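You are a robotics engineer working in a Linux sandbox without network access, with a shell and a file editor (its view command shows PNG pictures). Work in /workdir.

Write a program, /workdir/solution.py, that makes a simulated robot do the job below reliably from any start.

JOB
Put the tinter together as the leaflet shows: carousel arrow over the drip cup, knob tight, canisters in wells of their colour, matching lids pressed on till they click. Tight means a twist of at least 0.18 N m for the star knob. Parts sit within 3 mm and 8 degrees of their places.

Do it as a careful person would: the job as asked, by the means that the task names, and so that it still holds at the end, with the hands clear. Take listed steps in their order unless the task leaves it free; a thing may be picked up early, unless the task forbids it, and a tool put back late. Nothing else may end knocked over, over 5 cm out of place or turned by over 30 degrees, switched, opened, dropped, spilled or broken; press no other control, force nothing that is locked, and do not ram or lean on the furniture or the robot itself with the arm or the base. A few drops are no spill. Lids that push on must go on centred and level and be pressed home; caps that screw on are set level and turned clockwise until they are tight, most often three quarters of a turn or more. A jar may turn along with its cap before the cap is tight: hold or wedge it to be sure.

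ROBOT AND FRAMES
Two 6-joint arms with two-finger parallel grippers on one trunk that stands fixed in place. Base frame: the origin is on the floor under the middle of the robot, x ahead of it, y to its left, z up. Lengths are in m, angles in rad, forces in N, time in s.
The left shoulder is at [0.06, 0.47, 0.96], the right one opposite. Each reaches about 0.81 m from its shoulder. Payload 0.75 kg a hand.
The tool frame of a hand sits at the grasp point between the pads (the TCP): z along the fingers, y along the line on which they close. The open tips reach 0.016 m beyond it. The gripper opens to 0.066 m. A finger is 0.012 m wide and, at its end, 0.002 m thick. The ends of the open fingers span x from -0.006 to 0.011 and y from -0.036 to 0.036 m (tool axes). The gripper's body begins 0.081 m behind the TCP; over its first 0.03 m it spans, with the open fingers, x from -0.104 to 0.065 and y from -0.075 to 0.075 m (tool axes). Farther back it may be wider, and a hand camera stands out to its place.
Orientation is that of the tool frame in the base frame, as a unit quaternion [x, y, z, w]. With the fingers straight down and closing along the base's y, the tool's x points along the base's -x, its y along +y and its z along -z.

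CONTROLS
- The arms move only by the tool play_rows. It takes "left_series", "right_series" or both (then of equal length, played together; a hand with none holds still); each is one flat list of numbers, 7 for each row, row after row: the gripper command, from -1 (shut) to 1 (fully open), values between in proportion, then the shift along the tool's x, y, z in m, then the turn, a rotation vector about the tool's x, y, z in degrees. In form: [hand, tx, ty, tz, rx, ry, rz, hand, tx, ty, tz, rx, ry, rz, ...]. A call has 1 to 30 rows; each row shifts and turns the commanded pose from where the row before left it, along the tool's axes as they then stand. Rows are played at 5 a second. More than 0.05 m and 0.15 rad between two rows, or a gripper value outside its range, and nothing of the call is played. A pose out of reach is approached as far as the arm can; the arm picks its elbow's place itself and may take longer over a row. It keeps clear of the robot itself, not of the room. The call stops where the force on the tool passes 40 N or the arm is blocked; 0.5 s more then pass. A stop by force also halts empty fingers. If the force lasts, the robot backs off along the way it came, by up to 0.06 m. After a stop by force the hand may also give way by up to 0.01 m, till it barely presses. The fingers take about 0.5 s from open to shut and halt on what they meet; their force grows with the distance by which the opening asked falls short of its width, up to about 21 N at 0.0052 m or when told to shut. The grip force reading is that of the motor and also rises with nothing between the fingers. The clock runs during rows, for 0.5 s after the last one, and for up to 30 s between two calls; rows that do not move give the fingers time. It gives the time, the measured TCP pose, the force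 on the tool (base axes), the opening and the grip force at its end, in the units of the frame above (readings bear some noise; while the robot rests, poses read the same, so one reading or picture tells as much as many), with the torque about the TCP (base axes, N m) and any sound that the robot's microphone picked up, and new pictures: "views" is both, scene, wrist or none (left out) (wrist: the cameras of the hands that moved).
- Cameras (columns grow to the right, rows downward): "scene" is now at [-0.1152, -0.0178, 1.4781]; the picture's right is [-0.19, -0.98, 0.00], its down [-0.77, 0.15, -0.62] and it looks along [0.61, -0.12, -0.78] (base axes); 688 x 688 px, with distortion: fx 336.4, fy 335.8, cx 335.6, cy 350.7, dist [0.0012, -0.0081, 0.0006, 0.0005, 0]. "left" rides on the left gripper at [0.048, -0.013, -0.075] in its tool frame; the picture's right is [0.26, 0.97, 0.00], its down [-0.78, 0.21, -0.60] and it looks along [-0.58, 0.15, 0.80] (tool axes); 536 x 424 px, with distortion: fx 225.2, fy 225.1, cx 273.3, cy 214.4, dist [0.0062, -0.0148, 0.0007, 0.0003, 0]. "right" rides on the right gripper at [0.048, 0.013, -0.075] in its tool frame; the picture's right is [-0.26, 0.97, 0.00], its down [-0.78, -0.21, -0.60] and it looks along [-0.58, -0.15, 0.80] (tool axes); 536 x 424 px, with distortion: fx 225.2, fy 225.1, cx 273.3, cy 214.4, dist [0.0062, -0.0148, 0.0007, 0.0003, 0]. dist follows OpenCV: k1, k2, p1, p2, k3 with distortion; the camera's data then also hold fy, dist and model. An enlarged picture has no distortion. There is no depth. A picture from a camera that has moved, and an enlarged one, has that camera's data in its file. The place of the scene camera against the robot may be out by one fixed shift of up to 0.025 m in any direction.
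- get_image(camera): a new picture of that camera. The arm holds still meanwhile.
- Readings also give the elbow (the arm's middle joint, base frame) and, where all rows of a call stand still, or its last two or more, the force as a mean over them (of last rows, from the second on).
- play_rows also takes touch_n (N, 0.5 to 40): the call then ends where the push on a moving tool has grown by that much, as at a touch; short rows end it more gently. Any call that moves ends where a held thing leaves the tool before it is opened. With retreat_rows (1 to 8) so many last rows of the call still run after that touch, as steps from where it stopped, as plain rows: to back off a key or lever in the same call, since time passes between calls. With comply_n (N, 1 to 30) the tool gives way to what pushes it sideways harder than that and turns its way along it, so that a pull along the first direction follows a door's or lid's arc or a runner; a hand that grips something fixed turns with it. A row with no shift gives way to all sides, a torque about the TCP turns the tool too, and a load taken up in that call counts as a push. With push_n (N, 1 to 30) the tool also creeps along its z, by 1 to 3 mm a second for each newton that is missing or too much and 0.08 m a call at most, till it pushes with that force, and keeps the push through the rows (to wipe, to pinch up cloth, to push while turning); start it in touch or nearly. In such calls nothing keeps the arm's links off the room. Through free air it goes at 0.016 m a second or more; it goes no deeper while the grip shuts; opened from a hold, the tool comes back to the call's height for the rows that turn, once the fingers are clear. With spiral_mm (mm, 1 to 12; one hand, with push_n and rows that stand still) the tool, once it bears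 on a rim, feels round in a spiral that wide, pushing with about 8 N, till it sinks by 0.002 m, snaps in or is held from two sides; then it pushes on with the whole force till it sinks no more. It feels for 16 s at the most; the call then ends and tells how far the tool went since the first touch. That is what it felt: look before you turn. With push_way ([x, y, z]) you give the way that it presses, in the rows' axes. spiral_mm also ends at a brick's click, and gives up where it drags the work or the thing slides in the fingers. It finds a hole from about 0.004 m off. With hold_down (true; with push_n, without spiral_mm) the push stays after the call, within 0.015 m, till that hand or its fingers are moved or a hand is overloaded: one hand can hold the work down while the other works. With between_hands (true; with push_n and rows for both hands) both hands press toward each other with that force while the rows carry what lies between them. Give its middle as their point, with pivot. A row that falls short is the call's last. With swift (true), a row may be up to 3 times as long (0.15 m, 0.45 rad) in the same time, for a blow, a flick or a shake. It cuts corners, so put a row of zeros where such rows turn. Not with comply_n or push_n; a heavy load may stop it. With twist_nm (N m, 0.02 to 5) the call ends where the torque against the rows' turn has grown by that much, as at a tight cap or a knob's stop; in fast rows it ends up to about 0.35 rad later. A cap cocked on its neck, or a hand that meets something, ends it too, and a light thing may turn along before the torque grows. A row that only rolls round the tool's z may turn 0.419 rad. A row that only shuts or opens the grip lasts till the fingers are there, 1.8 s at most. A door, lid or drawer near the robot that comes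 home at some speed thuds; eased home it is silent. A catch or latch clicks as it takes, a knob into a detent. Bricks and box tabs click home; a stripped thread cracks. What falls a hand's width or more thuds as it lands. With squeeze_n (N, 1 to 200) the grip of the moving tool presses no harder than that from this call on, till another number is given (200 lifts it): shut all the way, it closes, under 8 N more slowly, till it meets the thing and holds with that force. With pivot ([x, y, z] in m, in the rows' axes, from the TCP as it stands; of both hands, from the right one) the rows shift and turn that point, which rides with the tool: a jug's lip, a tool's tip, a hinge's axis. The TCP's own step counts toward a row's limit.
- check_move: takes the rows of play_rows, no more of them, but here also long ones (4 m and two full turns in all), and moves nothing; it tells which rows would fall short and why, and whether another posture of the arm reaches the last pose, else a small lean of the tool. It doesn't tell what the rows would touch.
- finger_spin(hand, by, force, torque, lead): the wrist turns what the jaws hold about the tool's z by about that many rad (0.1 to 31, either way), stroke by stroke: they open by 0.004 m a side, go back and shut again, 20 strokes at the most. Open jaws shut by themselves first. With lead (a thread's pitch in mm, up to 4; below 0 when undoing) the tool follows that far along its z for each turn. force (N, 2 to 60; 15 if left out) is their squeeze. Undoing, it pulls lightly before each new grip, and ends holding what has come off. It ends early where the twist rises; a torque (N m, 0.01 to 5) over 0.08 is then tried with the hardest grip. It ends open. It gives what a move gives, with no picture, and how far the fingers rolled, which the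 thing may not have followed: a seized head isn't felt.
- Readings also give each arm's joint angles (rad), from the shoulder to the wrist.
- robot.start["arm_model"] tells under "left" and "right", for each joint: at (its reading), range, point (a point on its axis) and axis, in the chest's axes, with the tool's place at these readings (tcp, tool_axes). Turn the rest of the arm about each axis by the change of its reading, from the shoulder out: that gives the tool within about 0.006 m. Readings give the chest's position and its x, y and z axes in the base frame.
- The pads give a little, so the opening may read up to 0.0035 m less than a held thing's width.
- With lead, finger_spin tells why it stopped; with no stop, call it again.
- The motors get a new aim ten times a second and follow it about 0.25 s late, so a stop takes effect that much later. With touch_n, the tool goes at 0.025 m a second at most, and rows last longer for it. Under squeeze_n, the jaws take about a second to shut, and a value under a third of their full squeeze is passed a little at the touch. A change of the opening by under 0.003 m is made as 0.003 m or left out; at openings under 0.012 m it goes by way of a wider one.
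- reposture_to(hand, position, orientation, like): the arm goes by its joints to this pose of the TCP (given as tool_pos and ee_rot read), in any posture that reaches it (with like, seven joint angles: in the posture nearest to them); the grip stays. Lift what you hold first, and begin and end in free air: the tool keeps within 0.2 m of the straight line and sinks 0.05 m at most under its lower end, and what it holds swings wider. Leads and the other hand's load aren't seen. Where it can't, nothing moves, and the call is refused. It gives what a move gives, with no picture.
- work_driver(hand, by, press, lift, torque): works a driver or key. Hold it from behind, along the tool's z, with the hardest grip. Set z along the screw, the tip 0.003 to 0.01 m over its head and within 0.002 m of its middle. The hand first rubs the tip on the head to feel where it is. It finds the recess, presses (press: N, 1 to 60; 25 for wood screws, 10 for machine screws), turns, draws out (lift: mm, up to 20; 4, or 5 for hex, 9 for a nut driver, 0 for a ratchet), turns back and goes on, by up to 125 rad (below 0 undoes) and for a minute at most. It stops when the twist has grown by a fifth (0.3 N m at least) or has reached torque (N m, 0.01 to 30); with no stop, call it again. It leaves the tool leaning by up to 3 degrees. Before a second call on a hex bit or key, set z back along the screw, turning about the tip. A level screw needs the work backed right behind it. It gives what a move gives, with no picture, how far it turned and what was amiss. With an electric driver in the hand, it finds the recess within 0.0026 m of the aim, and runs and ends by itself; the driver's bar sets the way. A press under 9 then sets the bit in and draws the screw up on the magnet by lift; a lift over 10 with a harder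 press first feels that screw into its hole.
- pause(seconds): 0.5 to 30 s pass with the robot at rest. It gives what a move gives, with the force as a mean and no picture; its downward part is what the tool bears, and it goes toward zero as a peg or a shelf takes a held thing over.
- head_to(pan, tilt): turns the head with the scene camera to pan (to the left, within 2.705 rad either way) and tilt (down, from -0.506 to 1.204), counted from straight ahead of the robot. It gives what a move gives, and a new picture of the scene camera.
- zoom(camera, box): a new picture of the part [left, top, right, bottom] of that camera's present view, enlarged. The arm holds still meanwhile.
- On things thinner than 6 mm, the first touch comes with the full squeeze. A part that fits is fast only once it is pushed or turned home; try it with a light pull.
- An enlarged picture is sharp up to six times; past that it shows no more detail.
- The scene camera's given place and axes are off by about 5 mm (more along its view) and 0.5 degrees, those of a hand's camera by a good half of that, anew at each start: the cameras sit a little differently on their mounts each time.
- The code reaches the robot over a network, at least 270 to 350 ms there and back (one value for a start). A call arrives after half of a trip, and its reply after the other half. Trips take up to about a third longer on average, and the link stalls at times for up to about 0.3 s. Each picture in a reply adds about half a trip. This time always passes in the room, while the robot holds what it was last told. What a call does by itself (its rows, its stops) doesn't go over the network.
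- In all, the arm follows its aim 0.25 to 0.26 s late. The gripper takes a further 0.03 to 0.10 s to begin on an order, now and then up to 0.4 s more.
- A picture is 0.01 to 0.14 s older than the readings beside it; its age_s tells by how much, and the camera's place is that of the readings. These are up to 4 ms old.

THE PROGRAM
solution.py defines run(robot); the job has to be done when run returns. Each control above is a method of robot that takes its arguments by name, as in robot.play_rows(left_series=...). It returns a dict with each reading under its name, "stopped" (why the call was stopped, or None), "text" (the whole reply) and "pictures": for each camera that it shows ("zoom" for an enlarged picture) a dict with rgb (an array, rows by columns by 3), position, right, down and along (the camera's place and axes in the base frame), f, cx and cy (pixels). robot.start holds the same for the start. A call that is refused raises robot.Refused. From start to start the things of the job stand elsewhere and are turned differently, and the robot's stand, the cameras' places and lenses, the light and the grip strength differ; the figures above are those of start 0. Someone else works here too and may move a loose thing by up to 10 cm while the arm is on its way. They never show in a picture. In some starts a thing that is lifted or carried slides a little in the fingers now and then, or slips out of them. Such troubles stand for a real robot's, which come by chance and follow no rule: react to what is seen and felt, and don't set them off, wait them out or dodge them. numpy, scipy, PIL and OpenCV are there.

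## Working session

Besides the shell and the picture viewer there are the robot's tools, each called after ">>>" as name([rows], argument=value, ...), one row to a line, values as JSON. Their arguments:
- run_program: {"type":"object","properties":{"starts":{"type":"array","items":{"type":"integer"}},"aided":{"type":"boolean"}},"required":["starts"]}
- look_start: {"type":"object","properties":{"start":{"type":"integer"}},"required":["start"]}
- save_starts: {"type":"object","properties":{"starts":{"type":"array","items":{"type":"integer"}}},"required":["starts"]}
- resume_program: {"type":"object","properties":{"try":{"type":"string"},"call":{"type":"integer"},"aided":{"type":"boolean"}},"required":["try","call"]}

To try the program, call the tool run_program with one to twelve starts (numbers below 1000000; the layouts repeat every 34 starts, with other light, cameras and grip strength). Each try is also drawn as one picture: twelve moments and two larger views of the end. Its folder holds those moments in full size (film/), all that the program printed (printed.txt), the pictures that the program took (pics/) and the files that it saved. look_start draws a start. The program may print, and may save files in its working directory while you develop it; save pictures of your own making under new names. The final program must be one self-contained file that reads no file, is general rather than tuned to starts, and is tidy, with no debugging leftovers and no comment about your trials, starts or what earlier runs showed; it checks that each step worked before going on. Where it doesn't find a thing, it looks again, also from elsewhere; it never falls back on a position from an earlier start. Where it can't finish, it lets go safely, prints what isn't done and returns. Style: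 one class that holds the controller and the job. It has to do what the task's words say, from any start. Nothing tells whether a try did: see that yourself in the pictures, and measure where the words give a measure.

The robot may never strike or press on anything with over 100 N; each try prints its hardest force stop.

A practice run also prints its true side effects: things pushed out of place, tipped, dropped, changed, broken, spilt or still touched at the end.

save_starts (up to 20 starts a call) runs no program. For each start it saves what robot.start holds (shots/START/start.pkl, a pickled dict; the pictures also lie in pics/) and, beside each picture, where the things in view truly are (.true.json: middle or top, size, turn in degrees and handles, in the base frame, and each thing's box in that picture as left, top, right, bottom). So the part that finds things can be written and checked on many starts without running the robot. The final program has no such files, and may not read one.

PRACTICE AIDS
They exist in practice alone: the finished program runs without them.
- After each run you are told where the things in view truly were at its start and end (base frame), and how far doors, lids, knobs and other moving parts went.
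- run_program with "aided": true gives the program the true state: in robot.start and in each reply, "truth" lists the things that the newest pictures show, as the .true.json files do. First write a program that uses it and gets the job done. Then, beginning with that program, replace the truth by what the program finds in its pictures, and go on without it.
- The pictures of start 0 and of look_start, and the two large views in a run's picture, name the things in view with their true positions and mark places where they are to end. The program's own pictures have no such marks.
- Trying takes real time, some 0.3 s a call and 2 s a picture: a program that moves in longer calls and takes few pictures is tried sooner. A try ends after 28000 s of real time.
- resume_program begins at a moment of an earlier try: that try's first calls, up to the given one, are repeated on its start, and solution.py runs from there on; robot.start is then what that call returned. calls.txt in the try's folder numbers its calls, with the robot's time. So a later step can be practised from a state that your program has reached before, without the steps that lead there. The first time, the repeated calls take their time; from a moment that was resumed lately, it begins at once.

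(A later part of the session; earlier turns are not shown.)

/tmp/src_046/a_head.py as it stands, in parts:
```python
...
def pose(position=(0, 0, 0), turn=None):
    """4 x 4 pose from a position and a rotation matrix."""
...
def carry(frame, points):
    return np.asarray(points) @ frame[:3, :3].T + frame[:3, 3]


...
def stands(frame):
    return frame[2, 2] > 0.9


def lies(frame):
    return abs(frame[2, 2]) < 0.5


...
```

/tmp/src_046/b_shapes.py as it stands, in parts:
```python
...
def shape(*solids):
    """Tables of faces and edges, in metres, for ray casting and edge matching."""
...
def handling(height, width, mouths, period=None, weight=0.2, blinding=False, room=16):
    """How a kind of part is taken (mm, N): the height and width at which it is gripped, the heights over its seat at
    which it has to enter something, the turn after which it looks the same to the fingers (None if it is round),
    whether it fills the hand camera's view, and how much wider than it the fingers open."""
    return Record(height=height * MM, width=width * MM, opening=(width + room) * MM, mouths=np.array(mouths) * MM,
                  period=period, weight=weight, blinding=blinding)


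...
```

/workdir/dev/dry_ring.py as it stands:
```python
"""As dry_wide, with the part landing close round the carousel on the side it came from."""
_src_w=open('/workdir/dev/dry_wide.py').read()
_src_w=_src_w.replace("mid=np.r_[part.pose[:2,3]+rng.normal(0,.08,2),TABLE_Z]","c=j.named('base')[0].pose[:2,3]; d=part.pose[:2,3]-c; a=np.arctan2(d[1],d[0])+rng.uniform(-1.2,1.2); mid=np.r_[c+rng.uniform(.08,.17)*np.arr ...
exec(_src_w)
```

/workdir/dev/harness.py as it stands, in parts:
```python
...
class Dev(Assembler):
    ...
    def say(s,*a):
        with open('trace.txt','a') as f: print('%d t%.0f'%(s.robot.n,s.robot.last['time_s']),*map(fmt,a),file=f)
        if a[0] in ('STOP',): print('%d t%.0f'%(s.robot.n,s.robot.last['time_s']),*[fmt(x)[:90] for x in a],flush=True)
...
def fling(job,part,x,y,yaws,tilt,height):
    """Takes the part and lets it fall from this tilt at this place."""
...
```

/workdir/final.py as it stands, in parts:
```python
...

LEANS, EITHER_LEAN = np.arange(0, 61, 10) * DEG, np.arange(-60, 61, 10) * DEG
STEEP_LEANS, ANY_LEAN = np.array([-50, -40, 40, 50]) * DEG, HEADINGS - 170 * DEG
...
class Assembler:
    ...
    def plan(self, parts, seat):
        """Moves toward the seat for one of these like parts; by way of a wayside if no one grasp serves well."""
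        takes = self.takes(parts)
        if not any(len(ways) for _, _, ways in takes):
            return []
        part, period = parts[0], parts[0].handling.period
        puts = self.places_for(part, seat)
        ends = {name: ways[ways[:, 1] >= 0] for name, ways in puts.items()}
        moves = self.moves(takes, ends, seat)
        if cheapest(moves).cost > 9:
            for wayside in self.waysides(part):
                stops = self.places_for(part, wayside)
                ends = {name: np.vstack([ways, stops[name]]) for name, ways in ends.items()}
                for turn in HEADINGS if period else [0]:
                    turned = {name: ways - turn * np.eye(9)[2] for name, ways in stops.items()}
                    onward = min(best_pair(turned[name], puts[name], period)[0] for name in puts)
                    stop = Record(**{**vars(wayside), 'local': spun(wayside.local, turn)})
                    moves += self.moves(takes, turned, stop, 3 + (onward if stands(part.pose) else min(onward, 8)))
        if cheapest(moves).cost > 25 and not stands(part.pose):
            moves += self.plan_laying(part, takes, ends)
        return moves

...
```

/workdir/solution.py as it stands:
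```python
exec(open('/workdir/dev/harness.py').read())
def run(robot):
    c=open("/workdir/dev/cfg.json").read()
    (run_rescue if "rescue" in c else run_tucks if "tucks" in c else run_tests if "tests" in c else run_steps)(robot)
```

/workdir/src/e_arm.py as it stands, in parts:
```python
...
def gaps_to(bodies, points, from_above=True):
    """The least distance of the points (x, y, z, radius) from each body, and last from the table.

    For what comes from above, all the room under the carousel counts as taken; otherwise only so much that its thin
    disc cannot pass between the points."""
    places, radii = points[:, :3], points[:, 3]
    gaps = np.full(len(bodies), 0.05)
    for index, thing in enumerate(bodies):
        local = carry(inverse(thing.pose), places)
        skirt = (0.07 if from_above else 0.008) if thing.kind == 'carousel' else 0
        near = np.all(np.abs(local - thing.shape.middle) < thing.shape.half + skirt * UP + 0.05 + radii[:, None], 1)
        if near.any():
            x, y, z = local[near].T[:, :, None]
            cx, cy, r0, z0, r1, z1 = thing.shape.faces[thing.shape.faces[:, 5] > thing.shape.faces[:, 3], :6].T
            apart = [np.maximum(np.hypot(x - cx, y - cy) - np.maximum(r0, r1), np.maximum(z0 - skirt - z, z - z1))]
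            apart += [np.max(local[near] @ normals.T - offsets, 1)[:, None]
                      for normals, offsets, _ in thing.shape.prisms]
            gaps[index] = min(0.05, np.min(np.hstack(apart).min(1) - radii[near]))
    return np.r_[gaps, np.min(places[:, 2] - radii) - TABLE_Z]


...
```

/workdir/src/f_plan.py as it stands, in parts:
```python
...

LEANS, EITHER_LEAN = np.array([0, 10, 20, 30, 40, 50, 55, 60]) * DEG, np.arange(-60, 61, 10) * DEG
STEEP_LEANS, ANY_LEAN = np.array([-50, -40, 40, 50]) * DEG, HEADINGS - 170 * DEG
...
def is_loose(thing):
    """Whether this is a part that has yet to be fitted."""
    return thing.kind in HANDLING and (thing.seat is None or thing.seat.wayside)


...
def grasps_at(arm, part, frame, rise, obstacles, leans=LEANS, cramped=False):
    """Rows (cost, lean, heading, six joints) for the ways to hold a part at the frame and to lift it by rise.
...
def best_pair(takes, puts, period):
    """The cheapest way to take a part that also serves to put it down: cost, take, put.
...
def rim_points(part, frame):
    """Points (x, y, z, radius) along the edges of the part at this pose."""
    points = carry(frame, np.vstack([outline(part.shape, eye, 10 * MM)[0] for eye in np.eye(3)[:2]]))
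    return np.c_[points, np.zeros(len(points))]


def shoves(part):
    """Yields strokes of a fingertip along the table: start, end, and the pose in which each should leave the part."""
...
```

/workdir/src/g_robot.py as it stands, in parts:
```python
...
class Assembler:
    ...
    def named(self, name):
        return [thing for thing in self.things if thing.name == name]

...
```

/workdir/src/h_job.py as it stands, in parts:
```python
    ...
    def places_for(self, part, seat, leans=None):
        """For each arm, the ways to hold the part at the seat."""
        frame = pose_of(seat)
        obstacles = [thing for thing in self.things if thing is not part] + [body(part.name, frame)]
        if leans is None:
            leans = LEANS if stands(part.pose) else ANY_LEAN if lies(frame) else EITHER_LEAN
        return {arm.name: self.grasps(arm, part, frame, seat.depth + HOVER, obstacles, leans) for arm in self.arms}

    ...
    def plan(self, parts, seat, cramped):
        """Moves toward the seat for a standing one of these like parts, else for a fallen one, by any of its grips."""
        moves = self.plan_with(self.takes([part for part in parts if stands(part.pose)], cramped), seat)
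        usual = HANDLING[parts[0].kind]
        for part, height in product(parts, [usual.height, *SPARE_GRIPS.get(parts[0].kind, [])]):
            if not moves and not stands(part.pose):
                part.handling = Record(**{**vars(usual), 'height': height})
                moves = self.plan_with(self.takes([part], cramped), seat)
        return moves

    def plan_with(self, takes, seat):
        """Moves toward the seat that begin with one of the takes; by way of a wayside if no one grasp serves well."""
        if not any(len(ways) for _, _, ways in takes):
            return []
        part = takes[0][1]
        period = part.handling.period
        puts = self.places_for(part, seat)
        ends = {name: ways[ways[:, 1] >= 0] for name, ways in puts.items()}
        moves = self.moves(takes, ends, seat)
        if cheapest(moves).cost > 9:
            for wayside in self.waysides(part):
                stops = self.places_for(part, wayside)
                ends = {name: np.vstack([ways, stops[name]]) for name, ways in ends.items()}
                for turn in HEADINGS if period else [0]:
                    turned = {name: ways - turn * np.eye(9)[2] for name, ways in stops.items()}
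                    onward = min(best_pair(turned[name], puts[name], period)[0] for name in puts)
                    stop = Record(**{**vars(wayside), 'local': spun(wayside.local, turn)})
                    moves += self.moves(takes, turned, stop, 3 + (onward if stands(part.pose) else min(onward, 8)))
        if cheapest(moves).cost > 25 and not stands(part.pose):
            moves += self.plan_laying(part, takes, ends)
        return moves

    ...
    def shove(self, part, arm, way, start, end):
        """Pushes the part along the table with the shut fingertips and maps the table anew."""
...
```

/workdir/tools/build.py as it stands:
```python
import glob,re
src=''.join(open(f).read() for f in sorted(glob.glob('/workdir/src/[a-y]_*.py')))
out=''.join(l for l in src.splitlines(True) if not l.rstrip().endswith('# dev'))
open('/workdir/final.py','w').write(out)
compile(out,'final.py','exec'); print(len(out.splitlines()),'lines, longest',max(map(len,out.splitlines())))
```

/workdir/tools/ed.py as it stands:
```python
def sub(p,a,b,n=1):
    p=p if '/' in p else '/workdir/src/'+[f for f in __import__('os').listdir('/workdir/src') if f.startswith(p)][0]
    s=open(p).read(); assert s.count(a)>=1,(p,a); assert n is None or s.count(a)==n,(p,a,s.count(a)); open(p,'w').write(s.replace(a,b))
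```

```bash
cd /workdir && cat > /tmp/e7.py <<'E'
exec(open('/workdir/tools/ed.py').read())
sub('f_', "LEANS, EITHER_LEAN = np.array([0, 10, 20, 30, 40, 50, 55, 60]) * DEG,", "LEANS, EITHER_LEAN = np.arange(0, 61, 10) * DEG,")
sub('h_', "            leans = LEANS if stands(part.pose) else ANY_LEAN\n", "            leans = LEANS if stands(part.pose) and not cramped else ANY_LEAN\n")
sub('h_', "self.plan_with(self.takes([part for part in parts if stands(part.pose)], cramped), seat)", "self.plan_with([part for part in parts if stands(part.pose)], seat, cramped)")
sub('h_', "self.plan_with(self.takes([part], cramped), seat)", "self.plan_with([part], seat, cramped)")
sub('h_', '''    def plan_with(self, takes, seat):
        """Moves toward the seat that begin with one of the takes; by way of a wayside if no one grasp serves well."""
''', '''    def plan_with(self, parts, seat, cramped):
        """Moves toward the seat for one of these like parts; by way of a wayside if no one grasp serves well."""
        takes = self.takes(parts, cramped)
''')
sub('h_', "        part = takes[0][1]\n        period = part.handling.period\n", "        part, period = parts[0], parts[0].handling.period\n")
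sub('h_', "stops = self.places_for(part, wayside)", "stops = self.places_for(part, wayside, EITHER_LEAN if cramped else None)")
sub('h_', "for a standing one of these like parts, else for a fallen one, by any of its grips.", "for a part that stands, or else for one that has fallen, by any of its grips.")
E
python /tmp/e7.py; (timeout 560 python dev/dry_ring.py lid 0 8,10 3,3 8,13 3,9 > /tmp/rl.txt 2>&1 &) ; timeout 570 python dev/dry_ring.py lid 0 20,2 20,9 3,12  > /tmp/rs.txt 2>&1; sleep 45; cat /tmp/rl.txt /tmp/rs.txt
```

```text
lid 3,3 FAIL [ 0.58 -0.09] r0.10 far0.64 yaw 150 z1 10s 1 {'no hand can bring the re'} 
lid 3,9 FAIL [ 0.63 -0.08] r0.14 far0.69 yaw 22 z-1 4s 1 {'no hand can bring the re'} 
lid 8,10 ok   [ 0.54 -0.18] r0.09 far0.56 yaw 112 z1 27s 0  li7w UN46u
lid 8,13 FAIL [ 0.63 -0.19] r0.13 far0.64 yaw 36 z1 15s 1 {'no hand can bring the re'} 
lid 3,12 FAIL [ 0.63 -0.06] r0.12 far0.70 yaw 157 z1 3s 1 {'no hand can bring the gr'} 
lid 20,2 FAIL [ 0.59 -0.1 ] r0.09 far0.64 yaw 346 z1 17s 1 {'no hand can bring the ye'} 
lid 20,9 ok   [ 0.59 -0.11] r0.11 far0.64 yaw 66 z1 16s 0  li5w UN38u
```

```bash
cd /workdir && sed -i 's/skirt = (0.07 if from_above else 0.008)/skirt = (0.07 if from_above else 0.004)/' src/e_arm.py; (timeout 560 python dev/dry_ring.py lid 0 8,10 3,3 8,13 -v 2>&1 | grep -E "^lid|lean" > /tmp/rl.txt &) ; timeout 570 python dev/dry_ring.py lid 0 20,2 20,9 -v | grep -E "^lid|lean" > /tmp/rs.txt 2>&1; sleep 45; cut -c1-120 /tmp/rl.txt /tmp/rs.txt
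```

```text
lid 3,3 FAIL [ 0.58 -0.09] r0.10 far0.64 yaw 150 z1 22s 1 {'no hand can bring the re'} 
    green lid right lean/heading [-50.0 160.0] 280.00 cost 7.11 2.21 [0.0 0.0 1.0 300.0 80.5 740.0]
    green lid right lean/heading [30.0 330.0] 20.00 cost 1.56 3.13 final
    red lid right lean/heading [30.0 0.0] 210.00 cost 1.76 2.00 final
    blue lid right lean/heading [30.0 80.0] 130.00 cost 1.46 2.22 final
    yellow lid right lean/heading [30.0 90.0] 200.00 cost 1.32 2.02 final
lid 8,10 ok   [ 0.54 -0.18] r0.09 far0.56 yaw 112 z1 27s 0  li7w UN46u
lid 8,13 FAIL [ 0.63 -0.19] r0.13 far0.64 yaw 36 z1 22s 1 {'no hand can bring the re'} 
lid 20,2 FAIL [ 0.59 -0.1 ] r0.09 far0.64 yaw 346 z1 17s 1 {'no hand can bring the ye'} 
    yellow lid right lean/heading [-50.0 200.0] 300.00 cost 4.22 2.18 [0.0 0.0 1.0 300.0 -75.6 740.0]
    yellow lid right lean/heading [30.0 20.0] 210.00 cost 1.54 2.15 final
lid 20,9 ok   [ 0.59 -0.11] r0.11 far0.64 yaw 66 z1 18s 0  li4w UN38u
```

```bash
cd /workdir && sed -i 's/skirt = (0.07 if from_above else 0.004)/skirt = (0.07 if from_above else 0.008)/' src/e_arm.py; cat > dev/cfg.json <<'E'
{"until":20,"try":"045_start269","call":452,"tucks":[["stirrer","green canister",-105,0.115,0,[0,20,40,60,80,100,120,140,160,180,200,220,240,260,280,300,320,340]],["stirrer","red canister",-80,0.125,0,[160,180,200,220,140,120,240]],["stirrer","blue canister",-120,0.11,0,[20,40,60,80,100,120,0,340]],["stirrer","yellow canister"],["blue lid","blue canister",-100,0.088,null,[0]],["green lid","green canister",-60,0.11,null,[0]]]}
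E
```

```text
(no output)
```

>>> resume_program(try="045_start269", call=452)

```text
start 269: the program ran to its end; ended at 1335 s after 240 calls; force stops 0; side effects: none; picture: runs/050_start269/film.png
truly, at the start (base frame, m): drip cup middle [0.412, 0.452, 0.756], turned -64.0 degrees; tinter carousel middle [0.522, 0.233, 0.757], turned -80.0 degrees; brass spacer middle [0.483, 0.437, 0.744], turned -82.0 degrees; red tint canister middle [0.39, -0.316, 0.777], turned -14.0 degrees; tint stirrer middle [0.608, -0.172, 0.794], turned 5.0 degrees; pump plunger middle [0.692, -0.188, 0.799], turned -90.0 degrees; yellow tint canister middle [0.347, -0.042, 0.777], turned 30.0 degrees; tint stirrer middle [0.603, -0.254, 0.794], turned 4.0 degrees; pump plunger middle [0.692, -0.238, 0.799], turned -90.0 degrees; blue tint canister middle [0.427, -0.411, 0.777], turned -14.0 degrees; tint stirrer middle [0.613, -0.312, 0.794], turned 7.0 degrees; pump plunger middle [0.692, -0.288, 0.799], turned -90.0 degrees; green tint canister middle [0.444, -0.14, 0.777], turned -32.0 degrees; tint stirrer middle [0.595, -0.411, 0.794], turned 8.0 degrees; pump plunger middle [0.692, -0.338, 0.799], turned -90.0 degrees; star knob middle [0.67, 0.439, 0.754], turned -67.0 degrees
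truly, at the end (base frame, m): drip cup middle [0.451, -0.01, 0.764], turned -135.0 degrees; tinter carousel middle [0.54, -0.011, 0.827], turned -90.0 degrees; brass spacer middle [0.54, -0.01, 0.848], turned -161.0 degrees; red tint canister middle [0.489, 0.04, 0.853], turned 134.0 degrees; tint stirrer middle [0.311, 0.067, 0.794], turned 39.0 degrees; pump plunger middle [0.692, -0.188, 0.799], turned -90.0 degrees; yellow tint canister middle [0.488, -0.062, 0.853], turned -135.0 degrees; tint stirrer middle [0.602, -0.255, 0.794], turned 4.0 degrees; pump plunger middle [0.692, -0.238, 0.799], turned -90.0 degrees; blue tint canister middle [0.591, -0.062, 0.853], turned -46.0 degrees; tint stirrer middle [0.613, -0.312, 0.794], turned 7.0 degrees; pump plunger middle [0.692, -0.288, 0.799], turned -90.0 degrees; green tint canister middle [0.591, 0.039, 0.853], turned 45.0 degrees; tint stirrer middle [0.496, -0.055, 0.874], turned 45.0 degrees; pump plunger middle [0.692, -0.338, 0.799], turned -90.0 degrees; star knob middle [0.54, -0.01, 0.867], turned -127.0 degrees
```

```bash
cd /workdir && grep -vE "  survey|travel|    look|checkpoint|above|PECK|refit|REFUSED|refused" runs/050_start269/trace.txt | cut -c1-190
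```

```text
452 t801 TUCK stirrer 4.62
460 t843   width 8.5 miss [0.8 -0.1 2.6 -3.5 -8.3 3.5] 48 1.00
463 t845 MISHAP test Traceback (most recent call last):
  File "<string>", line 197, in run_tucks
  File "<string>", line 185, in tuck
    raise RuntimeError(f'the {arm.name} arm has no free way')
RuntimeError: the right arm has no free way

469 t882   seen [-1.7 -1.9 -0.5 -1.9 1.8 -5.1]
473 t887   left [-0.7 -1.2 -1.2 2.6 -1.9 -0.6] 30 1.00
479 t893 TUCK stirrer 5.25
488 t939   width 8.7 miss [1.4 0.6 2.5 6.3 -4.2 2.5] 43 1.00
491 t941 MISHAP test Traceback (most recent call last):
  File "<string>", line 197, in run_tucks
  File "<string>", line 185, in tuck
    raise RuntimeError(f'the {arm.name} arm has no free way')
RuntimeError: the right arm has no free way

497 t977   seen [-1.2 -0.6 -0.2 -1.4 2.3 -2.9]
501 t982   left [-0.7 -0.3 -1.3 -2.3 2.0 0.0] 28 1.00
509 t993 TUCK stirrer inf
509 t993 MISHAP test Traceback (most recent call last):
  File "<string>", line 197, in run_tucks
  File "<string>", line 180, in tuck
RuntimeError: cannot tuck

512 t993 stirrer right lean/heading [30.0 30.0] 210.00 cost 1.12 1.27 final
519 t1036   width 8.5 miss [-0.5 -1.4 -1.7 -3.5 2.0 -3.3] 21 1.00
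532 t1056   seen [-1.5 -1.5 -1.2 -2.2 1.1 -0.3]
536 t1062   left [0.0 0.0 0.0 0.0 0.0 0.0] 0 0.00
536 t1062 TUCK blue lid 8.91
546 t1084   width 46.9 miss [0.3 -0.2 0.9 -0.2 -1.4 1.2] 117 0.58
556 t1100 TUCKED [513.6 -107.8 749.1] [-0.0 0.0 10.0]
565 t1112   seek blue lid (np.float64(0.43), [0.514, -0.108, 0.74], np.float64(1.0))
565 t1112 stirrer right lean/heading [30.0 50.0] 90.00 cost 1.42 1.10 [0.0 0.0 1.0 300.0 61.6 740.0]
572 t1132   width 8.7 miss [-0.8 -0.4 0.7 3.7 0.4 -0.3] 20 1.00
583 t1148   seen [-0.2 -1.4 0.1 -0.3 -0.5 2.9]
587 t1153   left [-0.1 0.0 -0.4 -0.3 -0.1 -0.0] 20 1.00
587 t1153 red lid right lean/heading [30.0 80.0] 100.00 cost 1.86 1.56 [0.0 0.0 1.0 300.0 -98.2 740.0]
596 t1175   width 46.1 miss [1.7 -0.0 1.1 2.2 -4.7 0.2] 80 0.76
606 t1186   seen [-0.2 -1.7 0.3 -0.4 0.7 -4.6]
610 t1191   left [0.1 -0.3 0.2 0.9 0.9 0.0] 62 0.84
610 t1191 blue lid right lean/heading [-50.0 270.0] 280.00 cost 3.73 2.33 [0.0 0.0 1.0 360.0 -137.9 740.0]
620 t1221   width 46.9 miss [1.3 -0.1 1.0 -1.5 -0.7 -2.3] 89 0.75
632 t1237   seen [-0.0 -0.8 1.0 4.7 -3.0 0.3]
636 t1242   left [-0.0 0.6 0.3 8.2 -0.3 0.0] 105 0.63
636 t1242 blue lid right lean/heading [40.0 100.0] 110.00 cost 1.94 2.54 final
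647 t1262   width 46.2 miss [1.5 -0.0 0.7 1.5 -5.4 -4.4] 82 0.93
672 t1298   seen [-0.9 -0.6 0.4 -8.3 -0.6 -2.2]
676 t1304   left [0.3 -0.1 1.2 2.2 1.6 0.0] 55 0.91
683 t1317   pressed 25  [-0.1 -0.0 2.1 -2.3 0.2 4.9]
684 t1321   pressed 34 snap [-0.8 0.2 1.0 -0.6 5.2 -0.9]
685 t1323 TUCK green lid inf
685 t1323 MISHAP test Traceback (most recent call last):
  File "<string>", line 197, in run_tucks
  File "<string>", line 180, in tuck
RuntimeError: cannot tuck
```

```bash
cd /workdir && cat >> dev/harness.py <<'E'
_tuck=tuck
def tuck(job,name,angle,r,rest,yaws):
    if rest is None: return _tuck(job,name,angle,r,rest,yaws)
    c=job.named('base')[0].pose[:2,3]; u=np.array([np.cos(angle*DEG),np.sin(angle*DEG)])
    part=min([t for t in job.named(name) if is_loose(t) and stands(t.pose)],key=lambda t:np.linalg.norm(t.pose[:2,3]-c-.17*u))
    fling(job,part,*(c+.175*u),yaws,90,.028)
    for _ in range(2):
        part=[t for t in job.named(name) if lies(t.pose)][0]; others=[t for t in job.things if t is not part]
        miss=lambda f: np.linalg.norm(carry(f,part.shape.middle)[:2]-c-r*u)
        if miss(part.pose)<.02: break
        for start,end,f in sorted(shoves(part),key=lambda s:miss(s[2]))[:25]:
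            if gaps_to(others,rim_points(part,f),False)[:-1].min()<.002: continue
            opts=[(*best_pair(grasps_at(a,EMPTY_HAND,pose(start),LIFT,job.things,SHOVING_LEANS),grasps_at(a,EMPTY_HAND,pose(end),LIFT,others,SHOVING_LEANS,True),2*np.pi)[:2],a) for a in job.arms]
            cost,way,arm=min(opts,key=lambda o:o[0])
            if cost<np.inf:
                job.say('TUCKED',(carry(f,part.shape.middle)[:2]-c)*1e3,f[:3,2]*10); job.shove(part,arm,way,start,end); break
        if not [t for t in job.named(name) if lies(t.pose)]: break
E
cat > dev/cfg.json <<'E'
{"until":20,"try":"045_start269","call":452,"tucks":[["stirrer","green canister",-100,0.11,0,[0,20,-20,160,180,200]],["stirrer","red canister",-110,0.11,0,[40,60,80,100,240,260,280]],["stirrer","blue canister",-80,0.115,0,[0,20,40,180,200,220]]]}
E
```

```text
(no output)
```

>>> resume_program(try="045_start269", call=452)

```text
start 269: the program ran to its end; ended at 1262 s after 254 calls; force stops 0; side effects: none; picture: runs/051_start269/film.png
truly, at the start (base frame, m): drip cup middle [0.412, 0.452, 0.756], turned -64.0 degrees; tinter carousel middle [0.522, 0.233, 0.757], turned -80.0 degrees; brass spacer middle [0.483, 0.437, 0.744], turned -82.0 degrees; red tint canister middle [0.39, -0.316, 0.777], turned -14.0 degrees; tint stirrer middle [0.608, -0.172, 0.794], turned 5.0 degrees; pump plunger middle [0.692, -0.188, 0.799], turned -90.0 degrees; yellow tint canister middle [0.347, -0.042, 0.777], turned 30.0 degrees; tint stirrer middle [0.603, -0.254, 0.794], turned 4.0 degrees; pump plunger middle [0.692, -0.238, 0.799], turned -90.0 degrees; blue tint canister middle [0.427, -0.411, 0.777], turned -14.0 degrees; tint stirrer middle [0.613, -0.312,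 0.794], turned 7.0 degrees; pump plunger middle [0.692, -0.288, 0.799], turned -90.0 degrees; green tint canister middle [0.444, -0.14, 0.777], turned -32.0 degrees; tint stirrer middle [0.595, -0.411, 0.794], turned 8.0 degrees; pump plunger middle [0.692, -0.338, 0.799], turned -90.0 degrees; star knob middle [0.67, 0.439, 0.754], turned -67.0 degrees
truly, at the end (base frame, m): drip cup middle [0.451, -0.01, 0.764], turned -135.0 degrees; tinter carousel middle [0.54, -0.011, 0.827], turned -90.0 degrees; brass spacer middle [0.54, -0.01, 0.848], turned -161.0 degrees; red tint canister middle [0.489, 0.04, 0.853], turned 134.0 degrees; tint stirrer middle [0.529, -0.094, 0.752], turned 65.0 degrees; pump plunger middle [0.692, -0.188, 0.799], turned -90.0 degrees; yellow tint canister middle [0.488, -0.062, 0.853], turned -135.0 degrees; tint stirrer middle [0.518, -0.104, 0.752], turned 81.0 degrees; pump plunger middle [0.692, -0.238, 0.799], turned -90.0 degrees; blue tint canister middle [0.591, -0.062, 0.853], turned -46.0 degrees; tint stirrer middle [0.497, 0.03, 0.874], turned 46.0 degrees; pump plunger middle [0.692, -0.288, 0.799], turned -90.0 degrees; green tint canister middle [0.59, 0.039, 0.853], turned 45.0 degrees; tint stirrer middle [0.583, 0.03, 0.874], turned 53.0 degrees; pump plunger middle [0.692, -0.338, 0.799], turned -90.0 degrees; star knob middle [0.54, -0.01, 0.867], turned -127.0 degrees
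```

```bash
cd /workdir && grep -vE "  survey|travel|    look|checkpoint|above|PECK|refit|REFUSED|refused" runs/051_start269/trace.txt | sed 's/np.float64//g' | cut -c1-170
```

```text
452 t801 FLING stirrer 4.29
461 t819   width 8.3 miss [0.3 -0.8 1.0 3.6 -2.0 -2.3] 36 1.00
477 t843   seek stirrer ((0.32), [0.54, -0.22, 0.76], (-0.1)) ((0.32), [0.54, -0.22, 0.76], (-0.1)) ((0.24), [0.537, -0.22, 0.759], (0.0)) ((0.24), [0.537, -0.22, 0.759],
477 t843 TUCKED [-8.4 -118.3] [-9.9 0.3 -1.2]
477 t843 shove stirrer right [4.2 -30.0 240.0] [474.2 -232.4 740.0] [519.2 -154.5 740.0]
493 t877   seek stirrer ((0.42), [0.569, -0.181, 0.76], (-0.1)) ((0.37), [0.568, -0.18, 0.76], (-0.1)) ((0.35), [0.568, -0.18, 0.759], (-0.1)) ((0.16), [0.558, -0.171, 0.
493 t877 TUCKED [-9.1 -102.8] [-9.6 2.6 -1.3]
493 t877 shove stirrer right [9.3 30.0 40.0] [566.6 -205.0 740.0] [557.9 -155.7 740.0]
508 t903   seek stirrer
513 t916   seek stirrer
516 t921   seek stirrer
519 t926   seek stirrer
522 t932   seek stirrer
528 t943   seek stirrer
534 t955   seek stirrer
540 t967   seek stirrer
545 t975   seek stirrer
551 t988   seek stirrer
558 t1001   seek stirrer
562 t1009   seek stirrer
570 t1024   seek stirrer
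573 t1029   seek stirrer
578 t1038   seek stirrer
578 t1038 stirrer right lean/heading [60.0 320.0] 330.00 cost 2.56 4.20 final
587 t1055   width 8.3 miss [2.2 -0.3 2.8 -0.8 -11.5 -0.7] 49 0.98
600 t1074   seen [0.1 -0.3 -1.1 -2.3 -5.5 -0.2]
604 t1079   left [0.1 -0.2 -0.1 5.4 1.8 0.0] 21 0.33
604 t1079 FLING stirrer 4.35
613 t1097   width 8.7 miss [-0.0 -1.0 1.2 3.1 -4.7 -3.4] 48 1.00
634 t1133   seek stirrer ((0.2), [0.447, -0.136, 0.76], (-0.1)) ((0.14), [0.448, -0.131, 0.759], (-0.0)) ((0.12), [0.448, -0.137, 0.759], (0.1))
634 t1133 TUCKED [-52.4 -135.0] [8.9 -4.4 -1.4]
634 t1133 shove stirrer right [2.0 -30.0 270.0] [439.4 -251.4 740.0] [484.4 -173.4 740.0]
652 t1167   seek stirrer ((0.34), [0.455, -0.116, 0.76], (-0.1)) ((0.34), [0.455, -0.116, 0.76], (-0.1)) ((0.27), [0.455, -0.115, 0.759], (-0.0)) ((0.22), [0.45, -0.108, 
652 t1167 TUCKED [-36.2 -104.8] [9.5 2.7 -1.5]
652 t1167 shove stirrer right [6.1 30.0 80.0] [506.8 -215.8 740.0] [522.4 -127.2 740.0]
667 t1195   seek stirrer ((0.24), [0.471, -0.112, 0.74], (1.0)) ((0.16), [0.447, -0.112, 0.76], (-0.0)) ((0.11), [0.455, -0.1, 0.759], (-0.0)) ((0.04), [0.484, -0.027, 0.
667 t1195 stirrer right lean/heading [40.0 340.0] 250.00 cost 1.31 1.54 final
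676 t1215   width 8.7 miss [-0.3 -1.9 -0.9 -5.3 2.9 -1.8] 49 1.00
689 t1233   seen [-1.4 -0.5 -1.3 -3.2 4.1 0.0]
693 t1238   left [-0.1 -0.2 -0.2 6.1 -4.1 0.0] 7 0.57
693 t1238 FLING stirrer 5.49
700 t1253 MISHAP test Traceback (most recent call last):
  File "<string>", line 197, in run_tucks
  File "<string>", line 229, in tuck
  File "<string>", line 143, in fling
  File "<string>", line 38, in take
  File "all.py", line 1829, in take
    self.approach(arm, part, grasp, way[3:], data.opening)
    ~~~~~~~~~~~~~^^^^^^^^^^^^^^^^^^^^^^^^^^^^^^^^^^^^^^^^^
  File "all.py", line 1807, in approach
    self.confirm(part, view, camera)
    ~~~~~~~~~~~~^^^^^^^^^^^^^^^^^^^^
  File "all.py", line 1790, in confirm
    raise RuntimeError(f'the {part.name} is not where it was')
RuntimeError: the stirrer is not where it was

706 t1260   seek stirrer
```

```bash
cd /workdir && python tools/build.py && python tools/lint.py | grep -v shadows; cp final.py solution.py; awk 'length>120' solution.py | wc -l; diff /tmp/solution_046.py solution.py
```

```text
2106 lines, longest 120
unused top ['run', '_']
unused methods ['__init__']
undefined self set()
unread attrs set() {'token'}
UNDEFINED in lathe {'at', 'gap'}
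UNDEFINED in glide {'free', 'pace', 'push'}
{100: 212, 110: 104, 120: 0, 130: 0}
no docstring ['carousel_solids', 'base_solids', '__init__']
0
1001c1001
< def gaps_to(bodies, points):
---
> def gaps_to(bodies, points, from_above=True):
1004c1004,1005
<     The room under the carousel counts as taken, since hands come from above."""
---
>     For what comes from above, all the room under the carousel counts as taken; otherwise only so much that its thin
>     disc cannot pass between the points."""
1009c1010,1011
<         near = np.all(np.abs(local - thing.shape.middle) < thing.shape.half + 0.05 + radii[:, None], 1)
---
>         skirt = (0.07 if from_above else 0.008) if thing.kind == 'carousel' else 0
>         near = np.all(np.abs(local - thing.shape.middle) < thing.shape.half + skirt * UP + 0.05 + radii[:, None], 1)
1013,1014c1015
<             below = z0 - z - (0.07 if thing.kind == 'carousel' else 0)
<             apart = [np.maximum(np.hypot(x - cx, y - cy) - np.maximum(r0, r1), np.maximum(below, z - z1))]
---
>             apart = [np.maximum(np.hypot(x - cx, y - cy) - np.maximum(r0, r1), np.maximum(z0 - skirt - z, z - z1))]
1020a1022,1036
> def backing(bodies, tool, points):
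>     """The level shift, back along the fingers, that takes the hand's points out from under the carousel, if any."""
>     discs = [thing for thing in bodies if thing.kind == 'carousel' and thing.pose[2, 3] > tool[2, 3]]
>     for shift in np.outer(np.arange(0, 0.1, 0.01), -tool[:3, 2] * [1, 1, 0]) if discs else ():
>         if gaps_to(discs, points + [*shift, 0])[0] > 5 * MM * shift.any():
>             return shift
>     return np.zeros(3)
> 
> 
> def sliding_gaps(bodies, tool, points):
>     """As gaps_to, for a hand that comes down beside the carousel and then slides in under it."""
>     shift = np.r_[backing(bodies, tool, points), 0]
>     return np.min([gaps_to(bodies, points + share * shift, share == 1) for share in (0, 0.5, 1)], 0)
> 
> 
1027c1043
< WAYSIDE = (0.3, 0.0)
---
> MARGIN, WAYSIDE = 3 * MM, (0.3, 0.0)
1075,1076c1091,1094
< def grasps_at(arm, part, frame, rise, obstacles, leans=LEANS):
<     """Rows (cost, lean, heading, six joints) for the ways to hold a part at the frame and to lift it by rise."""
---
> def grasps_at(arm, part, frame, rise, obstacles, leans=LEANS, cramped=False):
>     """Rows (cost, lean, heading, six joints) for the ways to hold a part at the frame and to lift it by rise.
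> 
>     A cramped hand does without its margin, and may reach in under the carousel."""
1089,1090c1107,1109
<                 gaps = gaps_to(obstacles, hand_points(arm, q, part.handling.opening))
<                 if gaps.min() > 3 * MM:
---
>                 points = hand_points(arm, q, part.handling.opening)
>                 gaps = sliding_gaps(obstacles, tool, points) + MARGIN if cramped else gaps_to(obstacles, points)
>                 if gaps.min() > MARGIN:
1352a1372,1377
>     def back_out(self, arm):
>         """Draws the hand out from under the carousel, if it is there."""
>         shift = backing(self.things, arm.tool, hand_points(arm, arm.joints, arm.width))
>         if shift.any():
>             self.glide(arm, shifted(arm.tool, shift + 2 * MM * UP), pace=0.012, free=False)
> 
1571c1596
<     def takes(self, parts):
---
>     def takes(self, parts, cramped=False):
1574,1575c1599,1600
<             leans = LEANS if stands(part.pose) else ANY_LEAN
<             return self.grasps(arm, part, part.pose, lift_for(part), self.things, leans)
---
>             leans = LEANS if stands(part.pose) and not cramped else ANY_LEAN
>             return self.grasps(arm, part, part.pose, lift_for(part), self.things, leans, cramped)
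1607c1632,1642
<     def plan(self, parts, seat):
---
>     def plan(self, parts, seat, cramped):
>         """Moves toward the seat for a part that stands, or else for one that has fallen, by any of its grips."""
>         moves = self.plan_with([part for part in parts if stands(part.pose)], seat, cramped)
>         usual = HANDLING[parts[0].kind]
>         for part, height in product(parts, [usual.height, *SPARE_GRIPS.get(parts[0].kind, [])]):
>             if not moves and not stands(part.pose):
>                 part.handling = Record(**{**vars(usual), 'height': height})
>                 moves = self.plan_with([part], seat, cramped)
>         return moves
> 
>     def plan_with(self, parts, seat, cramped):
1609c1644
<         takes = self.takes(parts)
---
>         takes = self.takes(parts, cramped)
1618c1653
<                 stops = self.places_for(part, wayside)
---
>                 stops = self.places_for(part, wayside, EITHER_LEAN if cramped else None)
1658c1693
<     def plan_shove(self, part):
---
>     def plan_shove(self, part, cramped):
1681c1716
<             if np.all(room(frame) > room(part.pose) - MM) and gaps_to(others, swept)[:-1].min() > 0:
---
>             if np.all(room(frame) > room(part.pose) - MM) and gaps_to(others, swept, not cramped)[:-1].min() > 0:
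1683c1718
<                     ways = self.grasps(arm, EMPTY_HAND, pose(start), LIFT, self.things, SHOVING_LEANS)
---
>                     ways = self.grasps(arm, EMPTY_HAND, pose(start), LIFT, self.things, SHOVING_LEANS, cramped)
1685c1720
<                         ends = grasps_at(arm, EMPTY_HAND, pose(end), LIFT, others, SHOVING_LEANS)
---
>                         ends = grasps_at(arm, EMPTY_HAND, pose(end), LIFT, others, SHOVING_LEANS, cramped)
1750,1751c1785,1787
<         self.travel(arm, nearest(readings_for(arm, shifted(tool(), LIFT * UP)), like))
<         for heights in ([0.022], [0.008, 0]):
---
>         aside = backing(self.things, tool(), hand_points(arm, like, opening))
>         self.travel(arm, nearest(readings_for(arm, shifted(tool(), aside + LIFT * UP)), like))
>         for shifts in ([aside + 0.022 * UP], [aside + 0.008 * UP, np.zeros(3)]):
1756c1792
<             self.glide(arm, *(shifted(tool(), height * UP) for height in heights), pace=0.012)
---
>             self.glide(arm, *(shifted(tool(), shift) for shift in shifts), pace=0.012)
1761c1797
<         if disc is None or part.seat:
---
>         if disc is None:
1784c1820
<         home, lifts = home_of(part), np.outer([0.01, lift_for(part)], UP) + self.way_out(part)
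---
>         home, lifts = home_of(part), np.outer([0.01, lift_for(part)], UP)
1787c1823,1825
<         self.glide(arm, *(shifted(arm.tool, lift) for lift in lifts), pace=0.012)
---
>         self.back_out(arm)
>         aside = np.zeros(3) if home.host else self.way_out(part)
>         self.glide(arm, *(shifted(arm.tool, aside + lift) for lift in lifts), pace=0.012)
1872a1911
>         self.back_out(arm)
1977,1995c2016,2029
<         moves = self.plan([part for part in parts if stands(part.pose)], seat)
<         usual = HANDLING[parts[0].kind]
<         for part, height in product(parts, [usual.height, *SPARE_GRIPS.get(parts[0].kind, [])]):
<             if not moves and not stands(part.pose):
<                 part.handling = Record(**{**vars(usual), 'height': height})
<                 moves = self.plan([part], seat)
<         if name == 'carousel' and moves and not cheapest(moves).seat.wayside and (part := self.in_the_way()):
<             moves = self.plan_aside(part, part.pose[:2, 3]) or moves
<         for part in parts if not moves else ():
<             if stands(part.pose) and (moves := self.plan_room(part)):
<                 break
<             if stroke := self.plan_shove(part):
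<                 return self.shove(part, *stroke)
<         moves = moves or self.plan_room(parts[0])
<         if not moves:
<             if name in self.last_seen:
<                 self.doubt(min(parts, key=lambda part: part.score))
<             raise RuntimeError(f'no hand can bring the {name} to its place')
<         return self.make(cheapest(moves))
---
>         for cramped in (False, True):
>             moves = self.plan(parts, seat, cramped)
>             if name == 'carousel' and moves and not cheapest(moves).seat.wayside and (part := self.in_the_way()):
>                 moves = self.plan_aside(part, part.pose[:2, 3]) or moves
>             for part in parts if not moves else ():
>                 if stands(part.pose) and (moves := self.plan_room(part)):
>                     break
>                 if stroke := self.plan_shove(part, cramped):
>                     return self.shove(part, *stroke)
>             if moves := moves or self.plan_room(parts[0]):
>                 return self.make(cheapest(moves))
>         if name in self.last_seen:
>             self.doubt(min(parts, key=lambda part: part.score))
>         raise RuntimeError(f'no hand can bring the {name} to its place')
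2011a2046
>             self.back_out(arm)
```

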